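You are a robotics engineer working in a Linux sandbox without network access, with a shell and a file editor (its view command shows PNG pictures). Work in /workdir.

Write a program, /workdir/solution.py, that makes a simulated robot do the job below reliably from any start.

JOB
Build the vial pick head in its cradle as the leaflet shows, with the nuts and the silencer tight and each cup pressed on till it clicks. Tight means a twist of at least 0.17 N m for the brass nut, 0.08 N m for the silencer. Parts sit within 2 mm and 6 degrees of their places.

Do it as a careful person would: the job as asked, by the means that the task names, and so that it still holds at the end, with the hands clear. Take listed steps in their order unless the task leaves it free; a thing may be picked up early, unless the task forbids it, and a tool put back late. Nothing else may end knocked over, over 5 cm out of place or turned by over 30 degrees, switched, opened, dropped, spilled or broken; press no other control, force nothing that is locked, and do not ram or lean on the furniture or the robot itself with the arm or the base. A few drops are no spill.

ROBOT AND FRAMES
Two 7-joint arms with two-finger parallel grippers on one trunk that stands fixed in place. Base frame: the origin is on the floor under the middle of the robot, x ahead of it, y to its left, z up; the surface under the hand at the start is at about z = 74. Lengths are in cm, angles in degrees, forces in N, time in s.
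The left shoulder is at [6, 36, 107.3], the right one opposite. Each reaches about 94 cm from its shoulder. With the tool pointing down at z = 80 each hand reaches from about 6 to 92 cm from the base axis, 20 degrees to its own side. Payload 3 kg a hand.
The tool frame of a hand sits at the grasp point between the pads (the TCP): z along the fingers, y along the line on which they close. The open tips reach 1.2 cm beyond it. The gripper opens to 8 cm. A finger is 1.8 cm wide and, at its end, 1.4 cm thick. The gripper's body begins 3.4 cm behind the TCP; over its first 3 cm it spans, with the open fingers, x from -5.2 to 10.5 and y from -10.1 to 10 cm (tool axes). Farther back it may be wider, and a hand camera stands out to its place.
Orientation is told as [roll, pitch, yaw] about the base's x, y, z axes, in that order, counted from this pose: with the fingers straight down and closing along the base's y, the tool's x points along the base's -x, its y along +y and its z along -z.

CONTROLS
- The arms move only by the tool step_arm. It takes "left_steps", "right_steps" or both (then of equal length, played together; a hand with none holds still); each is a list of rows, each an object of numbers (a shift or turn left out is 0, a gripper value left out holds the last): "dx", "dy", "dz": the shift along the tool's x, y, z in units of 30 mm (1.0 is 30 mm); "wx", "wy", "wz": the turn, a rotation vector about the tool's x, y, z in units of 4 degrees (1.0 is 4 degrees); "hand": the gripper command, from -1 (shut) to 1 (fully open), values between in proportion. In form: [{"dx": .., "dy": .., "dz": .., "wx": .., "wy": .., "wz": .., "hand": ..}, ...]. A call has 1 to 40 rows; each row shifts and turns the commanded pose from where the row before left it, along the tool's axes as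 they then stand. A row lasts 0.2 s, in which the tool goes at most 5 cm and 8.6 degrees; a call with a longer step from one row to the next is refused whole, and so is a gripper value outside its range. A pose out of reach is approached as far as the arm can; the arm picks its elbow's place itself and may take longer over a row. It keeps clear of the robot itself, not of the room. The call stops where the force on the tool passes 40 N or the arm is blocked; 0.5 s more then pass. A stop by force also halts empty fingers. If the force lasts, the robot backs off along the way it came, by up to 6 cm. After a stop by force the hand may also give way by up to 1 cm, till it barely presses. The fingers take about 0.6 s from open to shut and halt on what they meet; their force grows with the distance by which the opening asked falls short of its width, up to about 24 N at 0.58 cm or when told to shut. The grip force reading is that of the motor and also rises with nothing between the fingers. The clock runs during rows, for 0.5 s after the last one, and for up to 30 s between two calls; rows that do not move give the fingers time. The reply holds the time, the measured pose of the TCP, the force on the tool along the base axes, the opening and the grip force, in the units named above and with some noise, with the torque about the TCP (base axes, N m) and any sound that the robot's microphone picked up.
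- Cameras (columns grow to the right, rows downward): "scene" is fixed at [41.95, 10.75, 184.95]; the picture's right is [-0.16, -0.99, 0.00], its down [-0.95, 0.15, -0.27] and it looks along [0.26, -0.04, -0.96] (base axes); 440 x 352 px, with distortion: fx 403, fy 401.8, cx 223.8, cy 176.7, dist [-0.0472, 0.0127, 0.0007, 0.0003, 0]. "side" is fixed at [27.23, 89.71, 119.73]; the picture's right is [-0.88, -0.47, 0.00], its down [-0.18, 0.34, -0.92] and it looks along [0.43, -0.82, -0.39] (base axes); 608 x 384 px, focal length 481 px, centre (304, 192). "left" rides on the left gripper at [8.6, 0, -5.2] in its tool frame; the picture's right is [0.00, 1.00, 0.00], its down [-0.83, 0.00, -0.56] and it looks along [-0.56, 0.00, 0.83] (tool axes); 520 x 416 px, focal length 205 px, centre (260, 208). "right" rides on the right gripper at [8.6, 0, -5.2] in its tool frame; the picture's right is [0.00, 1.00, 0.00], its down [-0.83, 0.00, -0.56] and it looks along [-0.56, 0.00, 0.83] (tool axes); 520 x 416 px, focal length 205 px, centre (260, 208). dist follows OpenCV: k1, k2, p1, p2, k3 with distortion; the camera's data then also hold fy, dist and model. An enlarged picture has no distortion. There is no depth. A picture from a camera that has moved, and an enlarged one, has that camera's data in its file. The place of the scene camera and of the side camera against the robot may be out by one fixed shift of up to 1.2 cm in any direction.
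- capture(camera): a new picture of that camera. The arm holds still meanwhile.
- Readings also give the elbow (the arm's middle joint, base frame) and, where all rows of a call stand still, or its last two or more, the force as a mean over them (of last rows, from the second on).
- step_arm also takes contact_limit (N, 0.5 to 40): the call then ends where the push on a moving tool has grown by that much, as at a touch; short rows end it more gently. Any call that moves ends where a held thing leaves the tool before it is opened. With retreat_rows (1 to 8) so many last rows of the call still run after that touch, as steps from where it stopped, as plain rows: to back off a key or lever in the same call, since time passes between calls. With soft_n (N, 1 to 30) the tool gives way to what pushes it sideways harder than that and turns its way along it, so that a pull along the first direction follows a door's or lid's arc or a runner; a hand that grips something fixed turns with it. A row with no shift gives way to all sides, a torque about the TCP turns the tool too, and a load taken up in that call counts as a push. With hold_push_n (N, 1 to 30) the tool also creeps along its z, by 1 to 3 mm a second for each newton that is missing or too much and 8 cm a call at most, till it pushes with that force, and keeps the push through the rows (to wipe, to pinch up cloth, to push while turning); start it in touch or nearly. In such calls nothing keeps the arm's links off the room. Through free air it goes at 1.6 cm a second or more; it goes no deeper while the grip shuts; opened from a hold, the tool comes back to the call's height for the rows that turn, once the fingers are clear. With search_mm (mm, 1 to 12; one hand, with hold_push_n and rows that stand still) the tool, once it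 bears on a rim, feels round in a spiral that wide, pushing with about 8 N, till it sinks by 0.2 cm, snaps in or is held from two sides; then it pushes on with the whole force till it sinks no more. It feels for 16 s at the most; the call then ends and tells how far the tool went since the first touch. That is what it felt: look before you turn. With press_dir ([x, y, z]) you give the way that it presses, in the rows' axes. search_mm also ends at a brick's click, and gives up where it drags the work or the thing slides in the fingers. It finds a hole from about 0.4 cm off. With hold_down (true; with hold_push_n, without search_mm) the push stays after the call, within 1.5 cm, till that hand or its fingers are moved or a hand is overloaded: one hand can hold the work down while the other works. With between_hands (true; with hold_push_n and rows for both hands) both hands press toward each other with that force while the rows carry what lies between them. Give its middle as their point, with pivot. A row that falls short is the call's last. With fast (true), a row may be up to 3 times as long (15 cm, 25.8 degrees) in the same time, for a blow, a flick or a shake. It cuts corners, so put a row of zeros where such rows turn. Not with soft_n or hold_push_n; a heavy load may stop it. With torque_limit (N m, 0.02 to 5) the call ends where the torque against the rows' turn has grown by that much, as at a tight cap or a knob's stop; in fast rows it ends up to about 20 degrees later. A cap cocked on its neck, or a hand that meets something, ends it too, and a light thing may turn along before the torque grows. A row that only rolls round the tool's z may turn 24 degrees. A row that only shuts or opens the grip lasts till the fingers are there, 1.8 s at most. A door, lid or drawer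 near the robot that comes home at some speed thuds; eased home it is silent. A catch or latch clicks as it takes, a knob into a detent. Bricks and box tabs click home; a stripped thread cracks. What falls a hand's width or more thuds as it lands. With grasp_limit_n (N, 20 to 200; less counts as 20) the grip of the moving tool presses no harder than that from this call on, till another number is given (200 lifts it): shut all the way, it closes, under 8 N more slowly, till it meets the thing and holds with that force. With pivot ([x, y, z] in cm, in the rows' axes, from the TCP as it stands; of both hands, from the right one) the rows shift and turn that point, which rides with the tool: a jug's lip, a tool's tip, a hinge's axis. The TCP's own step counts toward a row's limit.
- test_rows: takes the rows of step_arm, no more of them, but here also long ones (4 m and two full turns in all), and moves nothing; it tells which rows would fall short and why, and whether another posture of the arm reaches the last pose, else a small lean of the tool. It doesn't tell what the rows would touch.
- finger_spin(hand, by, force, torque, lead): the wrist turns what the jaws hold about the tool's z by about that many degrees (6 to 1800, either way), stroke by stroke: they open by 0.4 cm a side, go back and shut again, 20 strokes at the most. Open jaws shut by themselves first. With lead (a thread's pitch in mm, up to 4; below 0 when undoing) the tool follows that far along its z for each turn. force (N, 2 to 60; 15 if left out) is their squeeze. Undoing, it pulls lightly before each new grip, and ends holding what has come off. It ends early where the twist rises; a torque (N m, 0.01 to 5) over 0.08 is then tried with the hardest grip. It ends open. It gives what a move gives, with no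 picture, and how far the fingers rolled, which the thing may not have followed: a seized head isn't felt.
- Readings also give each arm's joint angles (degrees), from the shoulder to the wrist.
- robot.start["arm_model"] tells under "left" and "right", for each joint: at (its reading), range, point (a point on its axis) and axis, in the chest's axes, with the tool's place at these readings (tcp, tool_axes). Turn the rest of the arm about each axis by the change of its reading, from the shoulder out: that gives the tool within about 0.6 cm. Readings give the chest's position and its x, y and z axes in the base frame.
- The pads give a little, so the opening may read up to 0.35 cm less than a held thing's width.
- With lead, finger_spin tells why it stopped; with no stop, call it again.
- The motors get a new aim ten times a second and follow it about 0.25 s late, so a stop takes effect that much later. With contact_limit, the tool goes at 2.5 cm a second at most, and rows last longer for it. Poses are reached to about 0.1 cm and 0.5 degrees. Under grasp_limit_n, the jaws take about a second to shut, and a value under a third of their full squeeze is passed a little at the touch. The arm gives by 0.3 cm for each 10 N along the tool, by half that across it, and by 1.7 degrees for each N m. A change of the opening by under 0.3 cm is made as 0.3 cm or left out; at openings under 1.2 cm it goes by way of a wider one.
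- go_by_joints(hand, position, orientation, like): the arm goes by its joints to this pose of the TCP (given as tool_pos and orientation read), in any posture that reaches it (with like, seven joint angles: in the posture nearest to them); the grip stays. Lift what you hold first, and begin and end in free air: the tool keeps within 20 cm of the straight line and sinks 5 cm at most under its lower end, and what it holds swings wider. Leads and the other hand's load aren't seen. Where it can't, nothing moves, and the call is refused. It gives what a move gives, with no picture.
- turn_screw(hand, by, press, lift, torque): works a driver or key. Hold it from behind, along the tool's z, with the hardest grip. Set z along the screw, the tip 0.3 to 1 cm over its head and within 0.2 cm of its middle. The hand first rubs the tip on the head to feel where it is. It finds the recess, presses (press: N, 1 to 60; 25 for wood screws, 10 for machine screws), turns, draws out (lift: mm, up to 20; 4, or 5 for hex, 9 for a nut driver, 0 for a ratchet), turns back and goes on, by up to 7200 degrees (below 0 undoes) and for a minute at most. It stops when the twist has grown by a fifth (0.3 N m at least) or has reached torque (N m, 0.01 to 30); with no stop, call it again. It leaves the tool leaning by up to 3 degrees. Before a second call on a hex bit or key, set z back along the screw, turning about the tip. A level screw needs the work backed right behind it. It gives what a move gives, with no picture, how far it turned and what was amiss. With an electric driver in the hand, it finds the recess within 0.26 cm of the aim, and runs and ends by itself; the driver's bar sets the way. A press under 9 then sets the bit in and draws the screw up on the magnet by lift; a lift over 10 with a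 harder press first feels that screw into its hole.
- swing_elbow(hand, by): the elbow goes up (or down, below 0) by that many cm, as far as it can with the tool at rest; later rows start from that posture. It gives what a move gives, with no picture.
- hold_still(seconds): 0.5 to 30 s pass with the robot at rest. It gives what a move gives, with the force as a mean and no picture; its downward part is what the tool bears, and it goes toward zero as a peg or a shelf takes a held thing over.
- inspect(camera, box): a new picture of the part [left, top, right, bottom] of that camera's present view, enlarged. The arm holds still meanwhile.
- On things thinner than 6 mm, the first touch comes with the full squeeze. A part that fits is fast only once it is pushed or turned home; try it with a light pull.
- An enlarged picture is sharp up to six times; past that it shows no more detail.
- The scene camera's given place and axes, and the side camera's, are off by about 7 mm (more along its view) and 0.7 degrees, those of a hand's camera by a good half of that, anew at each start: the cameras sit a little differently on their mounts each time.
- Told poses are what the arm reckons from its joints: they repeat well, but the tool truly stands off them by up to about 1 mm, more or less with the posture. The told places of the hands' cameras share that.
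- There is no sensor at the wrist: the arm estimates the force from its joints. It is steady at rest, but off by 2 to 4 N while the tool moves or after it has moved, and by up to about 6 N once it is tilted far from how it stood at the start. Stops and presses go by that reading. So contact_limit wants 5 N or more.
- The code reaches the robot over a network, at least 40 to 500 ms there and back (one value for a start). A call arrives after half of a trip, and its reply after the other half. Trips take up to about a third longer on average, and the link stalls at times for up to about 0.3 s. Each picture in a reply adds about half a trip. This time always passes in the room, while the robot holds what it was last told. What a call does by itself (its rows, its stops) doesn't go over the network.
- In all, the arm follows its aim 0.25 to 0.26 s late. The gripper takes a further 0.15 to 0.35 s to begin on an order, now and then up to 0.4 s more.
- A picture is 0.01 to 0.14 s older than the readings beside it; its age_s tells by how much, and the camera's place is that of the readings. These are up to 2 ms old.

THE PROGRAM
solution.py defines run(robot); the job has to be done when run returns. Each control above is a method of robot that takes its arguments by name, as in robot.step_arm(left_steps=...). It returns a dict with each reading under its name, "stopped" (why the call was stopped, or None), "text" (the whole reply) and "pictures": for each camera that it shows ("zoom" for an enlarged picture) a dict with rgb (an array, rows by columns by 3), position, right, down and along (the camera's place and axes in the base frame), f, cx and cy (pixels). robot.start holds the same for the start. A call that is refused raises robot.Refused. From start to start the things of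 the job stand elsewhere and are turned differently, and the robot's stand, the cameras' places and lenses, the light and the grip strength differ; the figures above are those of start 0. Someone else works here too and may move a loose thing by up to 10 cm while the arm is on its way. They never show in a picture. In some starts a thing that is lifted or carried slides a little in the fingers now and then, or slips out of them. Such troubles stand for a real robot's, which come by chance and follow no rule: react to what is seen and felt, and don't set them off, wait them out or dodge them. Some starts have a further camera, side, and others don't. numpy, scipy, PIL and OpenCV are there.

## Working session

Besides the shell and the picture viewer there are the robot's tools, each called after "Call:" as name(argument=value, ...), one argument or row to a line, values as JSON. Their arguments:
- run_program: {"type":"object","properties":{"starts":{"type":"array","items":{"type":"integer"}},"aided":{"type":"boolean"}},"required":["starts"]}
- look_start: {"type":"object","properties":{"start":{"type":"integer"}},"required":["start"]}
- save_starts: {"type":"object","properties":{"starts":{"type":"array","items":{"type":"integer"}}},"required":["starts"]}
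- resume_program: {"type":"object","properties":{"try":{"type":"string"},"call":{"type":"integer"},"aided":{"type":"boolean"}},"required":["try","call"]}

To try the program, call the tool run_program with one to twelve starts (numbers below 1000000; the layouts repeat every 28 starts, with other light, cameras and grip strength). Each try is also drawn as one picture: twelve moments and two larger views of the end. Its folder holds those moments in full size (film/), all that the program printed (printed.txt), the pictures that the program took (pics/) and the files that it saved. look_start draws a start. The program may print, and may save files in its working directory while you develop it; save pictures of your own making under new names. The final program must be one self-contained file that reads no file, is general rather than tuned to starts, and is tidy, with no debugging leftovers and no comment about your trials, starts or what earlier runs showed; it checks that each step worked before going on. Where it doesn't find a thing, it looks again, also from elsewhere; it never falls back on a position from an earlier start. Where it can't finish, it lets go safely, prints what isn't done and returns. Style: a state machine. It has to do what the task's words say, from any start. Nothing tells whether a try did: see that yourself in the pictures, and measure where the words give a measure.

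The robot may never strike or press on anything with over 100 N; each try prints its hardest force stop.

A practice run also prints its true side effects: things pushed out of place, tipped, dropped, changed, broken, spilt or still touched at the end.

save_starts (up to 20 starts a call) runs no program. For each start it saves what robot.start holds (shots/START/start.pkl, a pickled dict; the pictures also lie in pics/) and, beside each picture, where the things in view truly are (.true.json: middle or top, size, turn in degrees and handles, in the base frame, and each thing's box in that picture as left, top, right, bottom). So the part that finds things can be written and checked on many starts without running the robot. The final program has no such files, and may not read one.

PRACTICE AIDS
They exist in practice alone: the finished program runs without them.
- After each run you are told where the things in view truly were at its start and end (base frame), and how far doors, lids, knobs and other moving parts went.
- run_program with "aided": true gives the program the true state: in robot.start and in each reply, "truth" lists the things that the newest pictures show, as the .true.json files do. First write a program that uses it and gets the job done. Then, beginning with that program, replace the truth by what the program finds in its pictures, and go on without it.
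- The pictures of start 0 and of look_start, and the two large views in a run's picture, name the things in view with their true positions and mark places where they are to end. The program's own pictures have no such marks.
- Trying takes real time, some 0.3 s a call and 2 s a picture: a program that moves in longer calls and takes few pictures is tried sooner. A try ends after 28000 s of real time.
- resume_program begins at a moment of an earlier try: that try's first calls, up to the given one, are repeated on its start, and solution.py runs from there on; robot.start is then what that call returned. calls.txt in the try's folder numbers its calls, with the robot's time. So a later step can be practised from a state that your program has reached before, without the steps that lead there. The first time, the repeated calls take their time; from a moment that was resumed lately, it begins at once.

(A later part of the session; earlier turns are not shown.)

```bash
cd /workdir; free -m; cat dev/src/50_cell.py
```

```text
               total        used        free      shared  buff/cache   available
Mem:            3984         274        3800          13          66        3710
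Swap:              0           0           0


# ---------------------------------------------------------------- handling

@dataclass(frozen=True)
class Place:
    """Where a part belongs: its station on the manifold, and its foot's height as it enters and when it is home."""
    shape: Shape
    station: float
    mouth: float
    home: float

    def part(self, manifold):
        foot = manifold.point(self.station, up=self.home)
        if self.shape is PLATE:
            return Plate(foot + PLATE_SIZE[2] * UP, manifold.along)
        return Part(self.shape, foot, UP, max(0.0, -self.home))


@dataclass
class Grasp:
    """A pose of a hand at a part, and how awkward it is."""
    cost: float
    hand: Hand
    part: object
    pos: np.ndarray
    axes: np.ndarray

    @property
    def span(self):
        return self.part.span(self.axes[:, 1])


def grasp_point(part, axes):
    """Where the tool holds a part, high enough to keep the fingertips off what the part rests on."""
    if part.upright:
        point = part.point(part.shape.grip_height)
    elif part.tilt > 160:
        point = part.middle - 0.75 * at_height(axes[:, 2], 0)
    elif abs(part.axis @ axes[:, 1]) > 0.7:
        point = part.middle
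    else:
        point = part.point(max(part.shape.grip_height, 1.6))
    return at_height(point, max(point[2], part.ground[2] + tip_depth(axes) + 0.12))


class Cell:
    """What is known of the bench, and the moves of the two hands over it."""

    def __init__(self, robot):
        readings = dict(robot.start)
        self.left, self.right = Hand(robot, 'left', readings), Hand(robot, 'right', readings)
        self.bench = BENCH_GUESS
        self.leaflet = np.empty((0, 3))
        self.rack = None
        self.loose, self.filled, self.doubtful = [], [], []
        self.aim, self.failed_aims = ('', UP, TOOL_DOWN), []

    def other(self, hand):
        return self.right if hand is self.left else self.left

    def fitter_of(self, shape):
        return self.right if shape is SILENCER else self.left

    def supports(self):
        """The rack and the cradle's base, on which a part may land as on the bench, each as (top, size)."""
        manifold = self.left.manifold
        base = Bar(manifold.point(CRADLE_MIDDLE, up=CRADLE_TOP), manifold.along)
        return [(bar, size) for bar, size in ((self.rack, RACK_SIZE), (base, CRADLE_SIZE)) if bar]

    def assembly(self):
        """Points on the manifold and on what has been fitted to it."""
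        manifold = self.left.manifold
        return np.vstack([manifold_skin(manifold), *(place.part(manifold).skin() for place in self.filled)])

    def obstacles(self, without=None):
        """Points on everything that stands on the bench but the leaflet."""
        return np.vstack([self.assembly(), *(bar.skin(size) for bar, size in self.supports()),
                          *(part.skin() for part in self.loose if part is not without)])

    def lose_track(self, part, message):
        """Forgets a part and notes that its place needs another look."""
        self.loose.remove(part)
        self.doubtful.append(part.foot)
        raise Trouble(message)

    # ---- getting about

    def park(self, hand):
        hand.retire(self.bench + 20)

    def travel(self, hand, pos, axes, width=None):
        """Takes a hand to a pose, over whatever stands on the way, once the other one is out of it."""
        self.park(self.other(hand))
        if hand.wound_up and not hand.held:
            self.park(hand)
        self.aim, over = (hand.name, pos, axes), self.bench + 16
        if self.left.manifold is not None:
            points = self.obstacles()
            gaps = gaps_to_path(points, hand.pos, pos)
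            hang, span = hand.load_size(axes)
            body = max(body_depth(hand.axes), body_depth(axes))
            over = 1.5 + max(points[gaps < span + 2, 2].max(initial=self.bench + 1) + hang,
                             points[gaps < 16, 2].max(initial=self.bench) + body)
        hand.travel(pos, axes, over, width)

    def mishaps(self, hand, pos, axes):
        """How often a step has lately failed with the hand in about this pose."""
        return sum(name == hand.name and level_gap(pos, there) < 4.5 and np.trace(axes.T @ then) > 2.85
                   for name, there, then in self.failed_aims)

    def overlook(self, hand, place, height=24.0):
        """A wide picture with that place of the bench in its middle, below the fingers."""
        axes = tool_axes(0.0, (0, -12, 0))
        pos = hand.within_reach(at_height(place, self.bench + height) - (0.55 * height - 2, 0, 0), axes)
        self.travel(hand, pos, axes, 8.0)
        return hand.look()

    # ---- finding loose parts

    def floor_at(self, place):
        return max((bar.top[2] for bar, size in self.supports() if bar.covers(place, size)), default=self.bench)

    def identify(self, view, shapes, place, reach):
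        """The part of one of these shapes that is seen next to a place, on whatever bears it, and how well it fits."""
        pixel = view.project(place)
        grounds = [ground for bar, size in self.supports()
                   if bar.covers(ground := view.on_level(pixel, bar.top[2] + 1.0) - UP, size + 2 * reach)]
        fits = [recognise(view, shapes, ground, reach)
                for ground in grounds + [view.on_level(pixel, self.bench + 1.0) - UP]]
        return max(fits, key=lambda fit: fit[1] - 0.3 * abs(fit[0].ground[2] - self.floor_at(fit[0].ground)))

    def take_stock(self, hand, view, centre, radius):
        """Brings the list of nuts, spacers and cups around a place up to date with a wide picture."""
        screens = np.vstack([self.leaflet, self.assembly()])
        patches = [(tint, spot) for tint, spot in coloured_patches(view, self.bench + 1.0)
                   if level_gap(spot, centre) < radius and not view.screened(spot, screens)]
        for part in [part for part in self.loose if part.shape.tint]:
            expected = view.on_level(view.project(part.middle), self.bench + 1.0)
            others = [(tint, spot) for tint, spot in patches
                      if tint != part.shape.tint or level_gap(spot, expected) > 0.8]
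            if len(others) == len(patches) and level_gap(expected, centre) < radius - 1 and view.sees(part.middle):
                self.loose.remove(part)
            patches = others
        for tint, spot in patches:
            shapes = [shape for shape in (NUT, SPACER, CUP) if shape.tint == tint]
            self.note(*self.identify(hand.look(around([spot], 2.2)), shapes, spot, 0.9), GOOD_FIT)

    def seek(self, hand, view, shapes, centre):
        """Looks for a stem or the silencer outside the rack's holes, wherever the picture shows something unknown."""
        screens = np.vstack([self.leaflet, self.assembly(), *(part.skin() for part in self.loose)])
        spots = Plan(view, self.bench + 1.0, centre - 22, centre + 22, 0.12).busy_spots()
        spots = [spot for spot in spots if spot[0] > BENCH_EDGE and not view.screened(spot, screens)]
        fits = [self.identify(hand.look(around([spot], 4.2)), shapes, spot, 2.2) for spot in spots[:8]]
        for part, share in sorted(fits, key=lambda fit: -fit[1])[:3]:
            print('seek', part.shape.name, part.middle, round(part.tilt), round(share, 2))
            if share > WEAK_FIT + 0.1:
                self.travel(hand, hand.within_reach(part.ground + (6, 0, 13)), TOOL_DOWN, 8.0)
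                if self.note(*self.identify(hand.look_at(part, 2.0), [part.shape], part.ground + UP, 1.6), 0.72):
                    break

    def note(self, part, share, least):
        """Lists a part if it fits well enough and is not known yet; tells whether it did."""
        print('note', part.shape.name, part.middle, round(part.tilt), round(heading(part.axis)), round(share, 2))
        new = share > least and all(level_gap(part.ground, known.ground) > 1.0 for known in self.loose)
        if new:
            self.loose.append(part)
        return new

    def read_rack(self, hand, rack):
        """Lists the stems and the silencer that stand in the rack."""
        self.rack, self.loose = rack, [part for part in self.loose if not part.sunk]
        for half in (RACK_STATIONS[:3], RACK_STATIONS[3:]):
            view = hand.look(around([rack.point(s, up=up) for s in half for up in (0, 4)], 1.8))
            for station in half:
                fits = [fit_resting(Part(shape, rack.point(station, up=-shape.spigot), UP, shape.spigot), view, 0.5)
                        for shape in (STEM, SILENCER)]
                self.loose += [part for part, share in fits if share > GOOD_FIT][:1]

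    # ---- picking up

    def in_the_way(self, part, z):
        """Points on everything but this part that reach above height z."""
        points = np.vstack([self.obstacles(part), self.leaflet])
        return points[points[:, 2] > z]

    def best_grasp(self, hand, part, options, drag=None):
        """Of poses given as (cost, place, axes), the one that is cheapest with its reach and its room, or None.

        With `drag` the shut fingers are to press on the part's top and then make that shift.
        """
        rated = [Grasp(cost + 2 * max(0.0, 1.2 - spare) + 1.5 * self.mishaps(hand, pos, axes), hand, part, pos, axes)
                 for cost, pos, axes in options
                 if (spare := hand.spare_reach(pos, axes)) > 0.15 and hand.spare_turn(yaw_and_lean(axes)[0], pos) > 6]
        floor, best = part.ground[2], None
        obstacles = self.in_the_way(part, floor + 0.15 if drag is None else part.skin()[:, 2].max() - 0.1)
        for grasp in sorted(rated, key=lambda grasp: grasp.cost):
            if best and grasp.cost >= best.cost:
                break
            room = hand.room(grasp.pos, grasp.axes, grasp.span + LEEWAY if drag is None else 0.0, obstacles, floor)
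            if drag is not None and room > 0.25:
                way = np.linspace(grasp.pos, grasp.pos + drag, 6)
                room = min(hand.room(pos, grasp.axes, 0.0, obstacles, floor) for pos in way)
            grasp.cost += 8 * max(0.0, 1.0 - room)
            if room > 0.25 and (best is None or grasp.cost < best.cost):
                best = grasp
        return best

    def plan_grasp(self, hand, part, may_lean=True):
        """The grasp of a part with the most room and the least lean, or None."""
        if not part.upright:
            return self.plan_righting(hand, part) if may_lean else None
        if part.sunk:
            liked = hand.unwrap(heading(self.rack.along) + 40, part.foot)
        else:
            liked = heading(hand.manifold.along) + 30 if hand is self.left else heading(part.foot - hand.shoulder)
        options = []
        for yaw in range(0, 360, 10):
            for pitch in range(-30, STEEPEST_PITCH, 5) if may_lean else (0,):
                for roll in (0, -7, 7, -14, 14) if pitch > 30 else (0,):
                    axes = pitched_axes(yaw, pitch, roll)
                    cost = abs(hand.unwrap(yaw, part.foot) - liked) / 150 + abs(pitch) / 25 + abs(roll) / 4
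                    options.append((cost, grasp_point(part, axes), axes))
        return self.best_grasp(hand, part, options)

    def plan_righting(self, hand, part):
        """The grasp of a fallen part from which the hand can turn it the most toward upright, or None."""
        options = []
        for yaw in range(0, 360, 15) if part.tilt > 160 else heading(part.axis) + np.arange(0, 360, 90):
            for pitch in range(STEEPEST_PITCH, -31, -4):
                axes = pitched_axes(yaw, pitch)
                pos = grasp_point(part, axes)
                _, tilt, rock = release_pitch(part.seen_from(axes, pos))
                options.append((tilt / 10 + rock / 15 + abs(pitch) / 50 + abs(part.axis @ axes[:, 1]), pos, axes))
        return self.best_grasp(hand, part, options)

    def pick(self, grasp):
        """Measures a part from close by and takes it."""
        hand, part, name, back = grasp.hand, grasp.part, grasp.part.shape.name, -grasp.axes[:, 2]
        self.travel(hand, grasp.pos + HOVER * back, grasp.axes, grasp.span + LEEWAY)
        hand.settle()
        seen, share = fit_resting(part, hand.look_at(part, 1.0), 0.8)
        print('pick', name, round(seen.tilt), round(share, 2))
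        if share < GOOD_FIT:
            self.lose_track(part, f'a {name} is not where it was seen')
        overturned, part.foot, part.axis = seen.upright != part.upright, seen.foot, seen.axis
        if overturned:
            raise Trouble(f'a {name} stands the other way up')
        point = grasp_point(part, hand.axes)
        if hand.feel(point + (HOVER - 1) * back, point, force=9):
            self.lose_track(part, f'the {hand.name} hand met something on its way down to a {name}')
        self.take_hold(grasp)
        held = replace(part, sunk=0.0).seen_from(hand.axes, hand.pos)
        axis = unit(held.axis * ((0, 1, 0) if abs(held.axis[1]) > 0.7 else (1, 0, 1)))
        hand.held = Part(part.shape, held.middle * (1, 0, 1) - axis * part.shape.height / 2, axis)
        hand.lift(part.sunk + 0.8)

    def take_hold(self, grasp):
        """Shuts the fingers on a part, gently if it is soft."""
        hand, part = grasp.hand, grasp.part
        hand.span, hand.taken_at = grasp.span, (hand.pos, hand.axes)
        hand.grip(0.0, gently=part.shape.soft)
        if not hand.holds(part.shape):
            self.lose_track(part, f'the {hand.name} hand missed a {part.shape.name}')
        self.loose.remove(part)

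    def check_hold(self, hand, view):
        """Measures how the part lies in the fingers; tells whether it was seen."""
        if hand.held.shape.soft:
            hand.held.pinch = (0.0, max(0.0, 1 - (hand.width + 0.04) / hand.span), 0.0)
        seen, share = fit_part(hand.carried, [view], hand.axes * (0.04, 0.03, 0.1))
        if share < SURE_FIT:
            guesses = (hand.carried.moved(np.eye(3), -drop * UP) for drop in np.arange(-0.3, SLIDE, 0.3))
            slid = max((fit_part(guess, [view], hand.axes * (0.1, 0.03, 0.3), 4.0, 0.3, hand.axes[:, 0])
                        for guess in guesses), key=lambda fit: fit[1])
            seen, share = slid if slid[1] > share + 0.1 else (seen, share)
        print('hold', hand.axes.T @ (seen.foot - hand.carried.foot), round(seen.tilt, 1), round(share, 2))
        if share > GOOD_FIT:
            hand.held = seen.seen_from(hand.axes, hand.pos)
        return share > GOOD_FIT

    # ---- putting down

    def release_pose(self, hand, spot, yaw):
        """The pose of the tool in which the held part comes to rest on a spot, upright if the hand can turn so far."""
        axes = pitched_axes(yaw, release_pitch(hand.held)[0])
        offset = hand.held.moved(axes, np.zeros(3)).ground
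        return spot - at_height(offset, min(offset[2], -tip_depth(axes))), axes

    def is_free(self, hand, spot, pos, axes, obstacles):
        return (gaps_to_path(obstacles, spot, spot).min() > (2.0 if hand.held.shape.height < 3 else 3.0)
                and hand.room(pos, axes, hand.span + LEEWAY, obstacles, -np.inf) > 0.7)

    def free_drops(self, hand, clearance):
        """Free spots of the bench for the held part, each with a yaw of the tool; roomy and near ones first."""
        obstacles, manifold = self.obstacles(), hand.manifold
        front = np.sign(np.cross(UP, manifold.along) @ (hand.shoulder - manifold.top))
        spots = [at_height(manifold.point(station, front * across), self.bench)
                 for station in np.arange(-20, 40, 1.5) for across in np.arange(9, 20, 1.5)]
        options = [(level_gap(spot, manifold.point(4, front * 13)) + 5 * max(0.0, clearance - gap), spot)
                   for spot in spots if (gap := gaps_to_path(obstacles, spot, spot).min()) > 3.1]
        for _, spot in sorted(options, key=lambda option: option[0]):
            for yaw in yaw_and_lean(hand.axes)[0] + np.array(sorted(range(-160, 181, 20), key=abs)):
                pos, axes = self.release_pose(hand, spot, yaw)
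                if (hand.spare_reach(pos, axes) > 2.5 and hand.spare_turn(yaw, pos) > 6
                        and not self.mishaps(hand, pos, axes) and self.is_free(hand, spot, pos, axes, obstacles)):
                    yield spot, yaw

    def plan_drop(self, hand):
        """A free spot and a yaw, if possible such that the held part can then be fitted or turned further up."""
        shape, tilt = hand.held.shape, release_pitch(hand.held)[1]
        drops = self.free_drops(hand, 8.0 if tilt else 3.8)
        if tilt == 0:
            drops = (drop for drop in drops if self.fitter_of(shape).spare_reach(drop[0] + UP) > 2.5)
        drops = list(islice(drops, 100 if tilt else 1))
        if not drops:
            raise Trouble('there is no free spot on the bench')
        for spot, yaw in drops if tilt else ():
            lying = heading(self.release_pose(hand, spot, yaw)[1] @ hand.held.axis)
            part = resting(shape, spot, tilted(min(shape.fallen, key=lambda t: abs(t - tilt)), lying))
            grasps = (self.plan_righting(taker, part) for taker in (self.left, self.right))
            if any(grasp and grasp.cost < tilt / 10 - 1 for grasp in grasps):
                return spot, yaw
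        return drops[0]

    def put_down(self, hand):
        """Sets the held part on the bench, as near to upright as the hand can turn it."""
        if hand.held.shape is PLATE:
            return self.put_back(hand)
        spot, yaw = self.plan_drop(hand)
        self.travel(hand, *self.release_pose(hand, spot + 2.6 * UP, yaw))
        self.take_stock(hand, hand.look(), spot, 6.5)
        if not self.is_free(hand, spot, *self.release_pose(hand, spot, yaw), self.obstacles()):
            raise Trouble('the spot for putting down is taken')
        seen = self.check_hold(hand, hand.look_at_load())
        self.set_down(hand, *self.release_pose(hand, spot, yaw), 0.5 if seen else SLIDE)
        if seen and release_pitch(hand.held)[1] == 0:
            self.loose.append(resting(hand.held.shape, at_height(hand.carried.foot, self.bench)))
        else:
            self.doubtful.append(spot)
        hand.let_go()

    def put_back(self, hand):
        """Sets the held part down where it was taken."""
        pos, axes = hand.taken_at
        self.travel(hand, hand.within_reach(pos + 2.6 * UP, axes, 0.0), axes)
        self.set_down(hand, pos, axes, PLATE_SIZE[2] if hand.held.shape is PLATE else SLIDE)
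        self.doubtful.append(pos)
        hand.let_go()

    def set_down(self, hand, pos, axes, slack):
        """Lowers the held part till it touches, which has to be no more than `slack` above this pose."""
        hand.go((hand.within_reach(at_height(pos, hand.pos[2]), axes, 0.0), axes))
        for height, force, pace in ((0.7, 9, 0.5), (-0.4, 6, 0.3), (-1.2, 5, 0.2)):
            if hand.feel(pos + height * UP, force=force, pace=pace):
                break
        if hand.pos[2] > pos[2] + slack:
            raise Trouble(f'the {hand.held.shape.name} did not come down on the bench')

    # ---- dragging what cannot be taken where it is

    def free_shifts(self, part, ends, radius, angles, lengths):
        """The level shifts that keep a part, which lies between two ends, clear of everything; short ones first."""
        floor = max(map(self.floor_at, ends))
        obstacles = self.in_the_way(part, floor + 0.15)
        obstacles = obstacles[obstacles[:, 2] < floor + 2.0]

        def gap(shift):
            return min(gaps_to_path(obstacles, *(ends + shift)).min(), (ends + shift)[:, 0].min() - BENCH_EDGE) - radius

        least, ways = min(1.0, gap(0.0) - 0.05), [bearing(angle) for angle in angles]
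        for length in range(1, 25):
            ways = [way for way in ways if gap(length * way) > least]
            if length in lengths:
                yield from (length * way for way in ways if gap(length * way) > 1.2)

    def plan_touch(self, part, tops, shift):
        """The pose in which the shut fingers best press on one of these points and then make this shift, or None."""
        for hand in (self.left, self.right):
            options = []
            for top, yaw, pitch in product(tops, range(0, 360, 15), range(-45, 46, 5)):
                axes = pitched_axes(yaw, pitch)
                pos = top - axes @ (-0.8 * np.clip(pitch / 10, -1, 1), 0, 1.1)
                if min(hand.spare_reach(pos + way, axes) for way in (-0.4 * UP, shift)) > 0.5:
                    cost = level_gap(top, tops[0]) / 4 + abs(pitch) / 30 + abs(hand.unwrap(yaw, pos)) / 250
                    options.append((cost + 0.5 * abs(axes[:, 1] @ np.cross(UP, unit(shift))), pos, axes))
            if touch := self.best_grasp(hand, part, options, shift):
                return touch
        return None

    def plan_nudge(self, part):
        """A touch and a stroke toward the nearest place where a part can be taken.

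        A lying part rolls sideways half as far as the fingers go, and leaves them after about 2 cm.
        """
        skin, ends = part.skin(), np.array([part.foot, part.point(part.shape.height)])
        top, sideways = skin[skin[:, 2] > skin[:, 2].max() - 0.05].mean(0), np.cross(UP, part.axis)
        angles = sorted(heading(part.axis) + np.arange(0, 360, 30),
                        key=lambda angle: bearing(angle)[0] + 4 * abs(bearing(angle) @ sideways))
        for shift in self.free_shifts(part, ends, 0.5, angles, (2, 4, 7, 11, 16)):
            ground, rolled = part.ground + shift, (shift @ sideways) * sideways
            there = resting(part.shape, at_height(ground, self.floor_at(ground)), part.axis)
            share = 2.0 / max(np.linalg.norm(rolled), 2.0)
            stroke = share * (shift + rolled + 0.4 * unit(shift))
            tops = [top - 0.35 * share * rolled + ahead * unit(shift) for ahead in (0.0, 0.5)]
            touch = self.plan_touch(part, tops, stroke)
            if touch and any(self.plan_grasp(hand, there) for hand in (self.left, self.right)):
                return touch, stroke
        return None, None

    def drag(self, part, touch, shift):
        """Draws a part along with the tips of the shut fingers pressed on its top."""
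        self.doubtful.append(part.foot)
        if touch is None:
            raise Trouble(f'the {part.shape.name} cannot be reached')
        hand = touch.hand
        self.travel(hand, touch.pos + 2.0 * UP, touch.axes, 0.0)
        if not hand.feel(touch.pos - 0.8 * UP, force=7, pace=0.3) or hand.pos[2] > touch.pos[2] + 0.6:
            raise Trouble(f'the fingers did not come down on the {part.shape.name}')
        start = hand.pos - 0.2 * UP
        hand.play(hand.rows([(start, hand.axes), (start + shift, hand.axes)], 0.6))
        self.doubtful[-1] = part.foot + shift
        hand.go((hand.pos + 3 * UP, hand.axes))

    # ---- the keeper plate

    def plan_plate_grasp(self, plate, shift=0.0):
        """The upright grasp of the plate by its middle, or None."""
        hand, pos = self.left, plate.top + shift + 0.35 * UP
        options = [(1.0 - way * plate.along @ hand.manifold.along, pos, tool_axes(heading(way * plate.along)))
                   for way in (1, -1)]
        return self.best_grasp(hand, plate, options) if hand.spare_reach(pos) > 0.8 else None

    def plan_plate_drag(self, plate):
        """A touch and a shift toward the nearest place where the plate can be taken."""
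        angles = heading(self.left.shoulder - plate.top) + np.array(sorted(range(-80, 81, 10), key=abs))
        for shift in self.free_shifts(plate, np.array([plate.point(-9), plate.point(9)]), 2.2, angles, range(2, 25)):
            if self.left.spare_reach(plate.top + shift) > 2.0 and self.plan_plate_grasp(plate, shift):
                return self.plan_touch(plate, [plate.point(s) for s in (0, -2.5, 2.5, -5, 5, -7, 7)], shift), shift
        return None, None

    def pick_plate(self, grasp):
        hand, plate = grasp.hand, grasp.part
        self.travel(hand, hand.within_reach(grasp.pos + HOVER * UP, grasp.axes, 0.3), grasp.axes, grasp.span + LEEWAY)
        hand.settle()
        seen, share = fit_plate(plate, hand.look(plate.skin(PLATE_SIZE * (0.7, 1.4, 1))), (1, 1, 0.05), (3.0, 0.05))
        if share < 0.5:
            self.lose_track(plate, 'the keeper plate is not where it was seen')
        plate.top, plate.along = seen.top, seen.along * np.sign(-seen.along @ grasp.axes[:, 0])
        pos, axes = at_height(plate.top, grasp.pos[2]), tool_axes(heading(plate.along))
        hand.go((pos + 2.5 * UP, axes))
        if hand.feel(pos, force=9):
            self.lose_track(plate, 'the left hand met something on its way down to the keeper plate')
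        self.take_hold(grasp)
        along = hand.axes.T @ -at_height(hand.axes[:, 0], 0)
        hand.held = Plate(plate.seen_from(hand.axes, hand.pos).top * (1, 0, 1), along)
        hand.lift(1.0)
```

```bash
cd /workdir; cat dev/src/60_job.py
```

```text
# ---------------------------------------------------------------- the job

class State(Enum):
    CALIBRATE = auto()
    SURVEY = auto()
    GATHER = auto()
    RELAY = auto()
    FETCH = auto()
    INSERT = auto()
    FASTEN = auto()
    CONFIRM = auto()
    RECOVER = auto()
    FINISH = auto()
    DONE = auto()


# The places in the order of the leaflet.
PLACES = [*(Place(STEM, station, 0.0, -1.4) for station in STEM_HOLES),
          Place(PLATE, 0.0, STEM_TOP, PLATE_TOP - PLATE_SIZE[2]),
          *(Place(NUT, station, STUD_TOP, PLATE_TOP) for station in STUDS),
          Place(SILENCER, PORT, 0.0, -0.75),
          *(Place(SPACER, station, STEM_TOP, PLATE_TOP) for station in STEM_HOLES),
          *(Place(CUP, station, STEM_TOP, BARB_FOOT) for station in STEM_HOLES)]
THREADS = {NUT: (1.0, 0.25), SILENCER: (0.907, 0.13)}  # pitch in mm, twist to tighten to
LOOKOUTS = ((-3, -27), (-1, 24), (-12, 0), (8, -18), (-10, -38), (8, 10), (-10, 34), (8, 30))  # from the manifold
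MOST_TROUBLES, MOST_STEPS = 12, 120  # without a further part being fitted


class Job(Cell):
    """The states of the job. Each does a piece of it, checks it and returns the next state."""

    def __init__(self, robot):
        super().__init__(robot)
        self.seated = None  # the part that has been left at the present place, till it is confirmed
        self.tightened = False
        self.troubles = self.steps = 0
        self.remarks = []

    @property
    def open_places(self):
        return [place for place in PLACES if place not in self.filled]

    @property
    def place(self):
        return self.open_places[0]

    @property
    def fitter(self):
        return self.fitter_of(self.place.shape)

    @property
    def holder(self):
        return next((hand for hand in (self.left, self.right) if hand.held), None)

    def missing(self):
        """The shapes of which fewer are known than are still to be fitted."""
        return set(Counter(place.shape for place in self.open_places) - Counter(part.shape for part in self.loose))

    def step(self, state):
        """Runs a state and returns the next one."""
        self.steps += 1
        if self.troubles > MOST_TROUBLES or self.steps > MOST_STEPS:
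            state = State.FINISH
        try:
            return getattr(self, state.name.lower())()
        except Trouble as trouble:
            print(f'{state.name.lower()}: {trouble}')
            self.troubles += 1
            self.failed_aims.append(self.aim)
            return State.RECOVER

    # ---- getting ready

    def calibrate(self):
        left, right = self.left, self.right
        if left.manifold is None:
            for x, y in ((66, 12), (70, 25), (66, -2), (58, 12), (66, 40), (60, -15)):
                self.travel(left, np.array([x, y, BENCH_GUESS + 23]), tool_axes(0))
                rough = spot_manifold(left)
                if rough:
                    break
            else:
                raise Trouble('the manifold was not found')
            calibrate_camera(left, rough)
            self.bench = left.manifold.top[2] - MANIFOLD_HEIGHT
            self.survey_from(left.manifold.point(-24))
        self.travel(right, right.within_reach(left.manifold.point(PORT, up=20)), tool_axes(25))
        calibrate_camera(right, left.manifold)
        return State.SURVEY

    def survey_from(self, place):
        hand = self.right if place[1] < 0 else self.left
        view = self.overlook(hand, place)
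        if not len(self.leaflet):
            self.leaflet = spot_leaflet(view, self.bench, self.left.manifold.top)
        if PLATE in self.missing() and (plate := spot_plate(view, self.bench + PLATE_SIZE[2])):
            self.loose.append(plate)
        if self.missing() & {STEM, SILENCER} and (rack := spot_rack(view, self.bench)):
            self.read_rack(hand, rack)
        self.take_stock(hand, view, place, 35)
        if self.rack and (shapes := self.missing() & {STEM, SILENCER}):
            self.seek(hand, view, shapes, place)

    def search(self):
        """Looks where something has changed, and then from more and more places till every part is found."""
        while self.doubtful:
            self.survey_from(self.doubtful.pop())
        for x, y in LOOKOUTS:
            if self.missing():
                self.survey_from(self.left.manifold.top + (x, y, 0))

    def survey(self):
        self.search()
        if all(part.shape is not self.place.shape for part in self.loose):
            raise Trouble(f'no {self.place.shape.name} was found')
        return State.GATHER

    def gather(self):
        """Brings the nuts within easy reach of the left hand while nothing on the manifold is in the way."""
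        far = [part for part in self.loose if part.shape is NUT and not self.plan_grasp(self.left, part, False)]
        return self.bring(far) if far else State.FETCH

    def bring(self, parts):
        """Takes one of these parts to set it down in a better way, or else draws one to where it can be taken."""
        grasps = [grasp for hand in (self.left, self.right) for part in parts if (grasp := self.plan_grasp(hand, part))]
        if grasps:
            self.pick(min(grasps, key=lambda grasp: grasp.cost))
            return State.RELAY
        self.loose.remove(parts[0])
        self.drag(parts[0], *self.plan_nudge(parts[0]))
        return State.SURVEY

    def relay(self):
        self.put_down(self.holder)
        return State.SURVEY

    # ---- the leaflet's steps

    def fetch(self):
        """Takes the next part with the hand that is to fit it, if that hand can."""
        shape = self.place.shape
        parts = sorted((part for part in self.loose if part.shape is shape),
                       key=lambda part: level_gap(part.foot, self.left.manifold.top))
        if not parts:
            return State.SURVEY
        if shape is PLATE:
            return self.fetch_plate(parts[0])
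        for part in parts:
            if grasp := self.plan_grasp(self.fitter, part, may_lean=False):
                self.pick(grasp)
                return State.INSERT
        return self.bring(parts)

    def fetch_plate(self, plate):
        if grasp := self.plan_plate_grasp(plate):
            self.pick_plate(grasp)
            return State.INSERT
        self.loose.remove(plate)
        self.drag(plate, *self.plan_plate_drag(plate))
        return State.SURVEY

    def work_axes(self, hand):
        """The tool's axes at the manifold: the fingers close across it."""
        return tool_axes(heading(hand.manifold.along * hand.side))

    def upright_pose(self, hand, foot, axes):
        """The pose of the tool, next to these axes, in which the held part stands upright on that point."""
        lean = swing(axes @ hand.held.axis, UP)
        if np.linalg.norm(lean) > 1.0:
            axes = turn(lean) @ axes
        return foot - axes @ hand.held.foot, axes

    def offer(self, hand, place):
        """Brings the held part right over its place."""
        mouth = hand.manifold.point(place.station, up=place.mouth)
        self.travel(hand, *self.upright_pose(hand, mouth + SLIDE * UP, self.work_axes(hand)))
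        hand.settle()
        view = hand.look(around(np.vstack([hand.carried.skin(), mouth - UP * (place.shape is NUT)]), 0.9))
        if not self.check_hold(hand, view):
            raise Trouble(f'the {place.shape.name} is not seen in the {hand.name} hand')
        if place.shape is NUT:
            stud, share = fit_part(Part(STUD, mouth - STUD.height * UP, UP), [view], (0.2, 0.2, 0.02), reach=0.25)
            seen = stud.point(STUD.height) if share > GOOD_FIT else None
        else:
            seen = fit_hole(view, mouth, STEM.bore[0] if place.mouth else HOLE_RADIUS)
        print('mouth', None if seen is None else seen - mouth)
        mouth = mouth if seen is None else seen
        hand.align(*self.upright_pose(hand, mouth + 0.3 * UP, hand.axes), hand.held.foot)

    def offer_plate(self, hand, place):
        manifold, axes = hand.manifold, self.work_axes(hand)
        top = manifold.point(0, up=place.mouth + PLATE_SIZE[2])
        self.travel(hand, top + UP - axes @ hand.held.top, axes)
        hand.settle()
        view = hand.look(hand.carried.skin(PLATE_SIZE * (0.7, 1.2, 1)))
        seen, share = fit_plate(hand.carried, view, (0.3, 0.3, 0.25), (1.0, 3.0))
        print('plate', hand.axes.T @ (seen.top - hand.carried.top), seen.along, round(share, 2))
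        if share < 0.5:
            raise Trouble('the keeper plate is not seen in the left hand')
        hand.held = seen.seen_from(hand.axes, hand.pos)
        axes = turn(swing(seen.along, manifold.along)) @ hand.axes
        hand.align(top + 0.2 * UP - axes @ hand.held.top, axes, hand.held.top)

    def short_of_home(self, hand, place):
        return hand.carried.foot[2] - hand.manifold.top[2] - place.home

    def lower(self, hand, place, force):
        """Lowers the held part toward its home till it meets that force; returns by how much it is short."""
        hand.feel(hand.pos - (self.short_of_home(hand, place) + 0.1 + 0.03 * force) * UP, force=force, pace=0.3)
        print('short', round(self.short_of_home(hand, place), 2))
        return self.short_of_home(hand, place)

    def insert(self):
        """Sets the held part into its hole or over its pin, as far as it goes without force."""
        hand, place = self.fitter, self.place
        (self.offer_plate if place.shape is PLATE else self.offer)(hand, place)
        loose_fit = place.shape in (STEM, PLATE, SPACER)
        allowed = 0.3 if loose_fit else place.mouth - place.home - 0.15
        hand.sounds = ''
        if self.lower(hand, place, 8 if loose_fit else 6) > allowed:
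            hand.feel_for_hole()
            if self.lower(hand, place, 6) > allowed:
                raise Trouble(f'the {place.shape.name} does not go in')
        self.seated = replace(hand.carried, pinch=np.zeros(3)) if place.shape.soft else hand.carried
        if place.shape not in THREADS:
            hand.let_go()
        return State.CONFIRM if loose_fit else State.FASTEN

    def fasten(self):
        """Screws the part that sits at the place tight, or presses it home."""
        hand, place = self.fitter, self.place
        if place.shape in THREADS:
            self.screw(hand, place)
            return State.CONFIRM
        for _ in range(3):
            self.press_top(hand, place)
            if place.shape is not CUP or 'snap' in hand.sounds or 'click' in hand.sounds:
                return State.CONFIRM
        self.remarks.append(f'the cup at {place.station:+} cm was not heard to click')
        return State.CONFIRM

    def screw(self, hand, place):
        shape, (lead, twist) = place.shape, THREADS[place.shape]
        height = place.part(hand.manifold).point(shape.grip_height)[2] + 0.1
        if not hand.held:
            pos = self.seated.point(shape.grip_height)
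            self.travel(hand, pos + 3 * UP, self.work_axes(hand), shape.grip_width + LEEWAY)
            if hand.feel(pos):
                raise Trouble(f'the {hand.name} hand met something on its way down to the {shape.name}')
        hand.held, hand.span = None, shape.grip_width
        for _ in range(5):
            reply = hand.call('finger_spin', hand=hand.name, by=1800, force=15, torque=twist, lead=lead)
            print('spin', reply['fingers rolled'], reply['stopped'], hand.pos, hand.sounds)
            if reply['stopped']:
                break
            hand.align(at_height(self.seated.foot, height), tool_axes(yaw_and_lean(hand.axes)[0]), slack=0.15)
        self.tightened = 'twist' in (reply['stopped'] or '')
        if self.tightened:
            hand.wring(20)
        hand.let_go()
        if not self.tightened:
            raise Trouble(f'the {shape.name} did not come tight')

    def press_top(self, hand, place):
        """Presses on the part's top with the shut fingers."""
        home = place.part(hand.manifold)
        top = home.top if place.shape is PLATE else at_height(self.seated.foot, home.point(place.shape.height)[2])
        if level_gap(hand.pos, top) > 0.5:
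            self.travel(hand, top + 4 * UP, self.work_axes(hand))
        hand.grip(0.0)
        hand.go((at_height(top, max(top[2], self.seated.skin()[:, 2].max()) + 1.6), self.work_axes(hand)))
        hand.feel(top, force=32, pace=0.3)
        print('pressed', hand.pos - top, hand.readings[hand.name + '_force'], hand.sounds)
        hand.go((hand.pos + 2.5 * UP, hand.axes), width=4.0)

    def measure(self, hand, place):
        """The part at a place as a picture shows it, and how well it fits."""
        home = place.part(hand.manifold)
        if place.shape is PLATE:
            view = hand.look(home.skin(PLATE_SIZE * (0.7, 1.2, 1)))
            seen, share = fit_plate(home, view, (0.1, 0.1, 0.3), (0.5, 1.0), 0.0)
            share += 0.15  # the stems hide some of its edges
        else:
            view = hand.look_at(home, 0.8)
            seen, share = fit_part(home, [view], (0.04, 0.04, 0.15))
            if share < 0.85:
                high = fit_part(home, [view], (0.04, 0.04, 0.6), 2.0, 0.9, hand.axes[:, 0])
                seen, share = high if high[1] > share + 0.1 else (seen, share)
        print('confirm', place.shape.name, place.station, seen.foot - home.foot, round(share, 2))
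        return seen, share

    def confirm(self):
        """Checks in a picture that the part is home. A poor picture counts only if the part is nowhere else."""
        hand, place = self.fitter, self.place
        home, (seen, share) = place.part(hand.manifold), self.measure(hand, place)
        for twist in (0, 60):
            if share < GOOD_FIT:
                axes = turn(UP * twist * hand.side) @ self.work_axes(hand)
                above = at_height(home.foot, hand.manifold.top[2] + 8)
                self.travel(hand, hand.within_reach(above, axes, 0.5), axes, 5.0)
                hand.settle()
                seen, share = max((seen, share), self.measure(hand, place), key=lambda fit: fit[1])
        if share < GOOD_FIT:
            self.doubtful.append(home.foot)
            self.search()
            if share < WEAK_FIT or place.shape not in self.missing():
                self.seated, self.tightened = None, False
                raise Trouble(f'the {place.shape.name} is not at its place')
        self.seated = seen
        if seen.foot[2] - home.foot[2] > 0.2 or (place.shape in THREADS and not self.tightened):
            self.troubles += 2
            return State.FASTEN
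        self.filled.append(place)
        self.seated, self.tightened, self.troubles, self.steps, self.failed_aims = None, False, 0, 0, []
        return State.FETCH if self.open_places else State.FINISH

    # ---- when something has gone wrong, and at the end

    def back_off(self, hand):
        """Leaves a part that sits at its place, notes whether the hand has lost its part, and lifts the hand clear."""
        if hand.held and self.seated:
            hand.let_go()
        if hand.held:
            hand.settle()
        if hand.held and not hand.holds(hand.held.shape):
            hand.held = None
            self.doubtful.append(hand.pos)
        if hand.pos[2] < self.bench + 12:
            if not hand.held:
                hand.grip(min(hand.width + LEEWAY, 8.0))
            hand.go((hand.within_reach(hand.pos + 3 * UP, hand.axes, 0.0), hand.axes), pace=1.0)

    def recover(self):
        """Gets the hands clear and goes on from what they hold; a hold that fails twice is taken anew."""
        for hand in (self.left, self.right):
            self.back_off(hand)
        if self.right.manifold is None:
            return State.CALIBRATE
        if self.seated:
            return State.CONFIRM
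        hand = self.holder
        if hand is None:
            return State.SURVEY
        fits = hand is self.fitter and hand.held.shape is self.place.shape
        upright = hand.held.shape is PLATE or hand.held.axis[2] < -0.95
        return State.INSERT if fits and upright and self.troubles % 2 else State.RELAY

    def attempt(self, action, hand):
        try:
            action(hand)
        except Trouble as trouble:
            self.remarks.append(str(trouble))

    def finish(self):
        """Sets down what is still held, takes the hands clear and tells what is not done."""
        for hand in sorted((self.left, self.right), key=lambda hand: hand.pos[2]):
            for way_to_let_go in (self.put_down, self.put_back):
                self.attempt(self.back_off, hand)
                if hand.held:
                    self.attempt(way_to_let_go, hand)
            self.attempt(self.park, hand)
        for name, count in Counter(place.shape.name for place in self.open_places).items():
            print(f'not done: {count} x {name}')
        for remark in self.remarks:
            print(f'note: {remark}')
        print(f'{len(self.filled)} of {len(PLACES)} parts are fitted.')
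        return State.DONE


def run(robot):
    job, state = Job(robot), State.CALIBRATE
    while state is not State.DONE:
        state = job.step(state)
```

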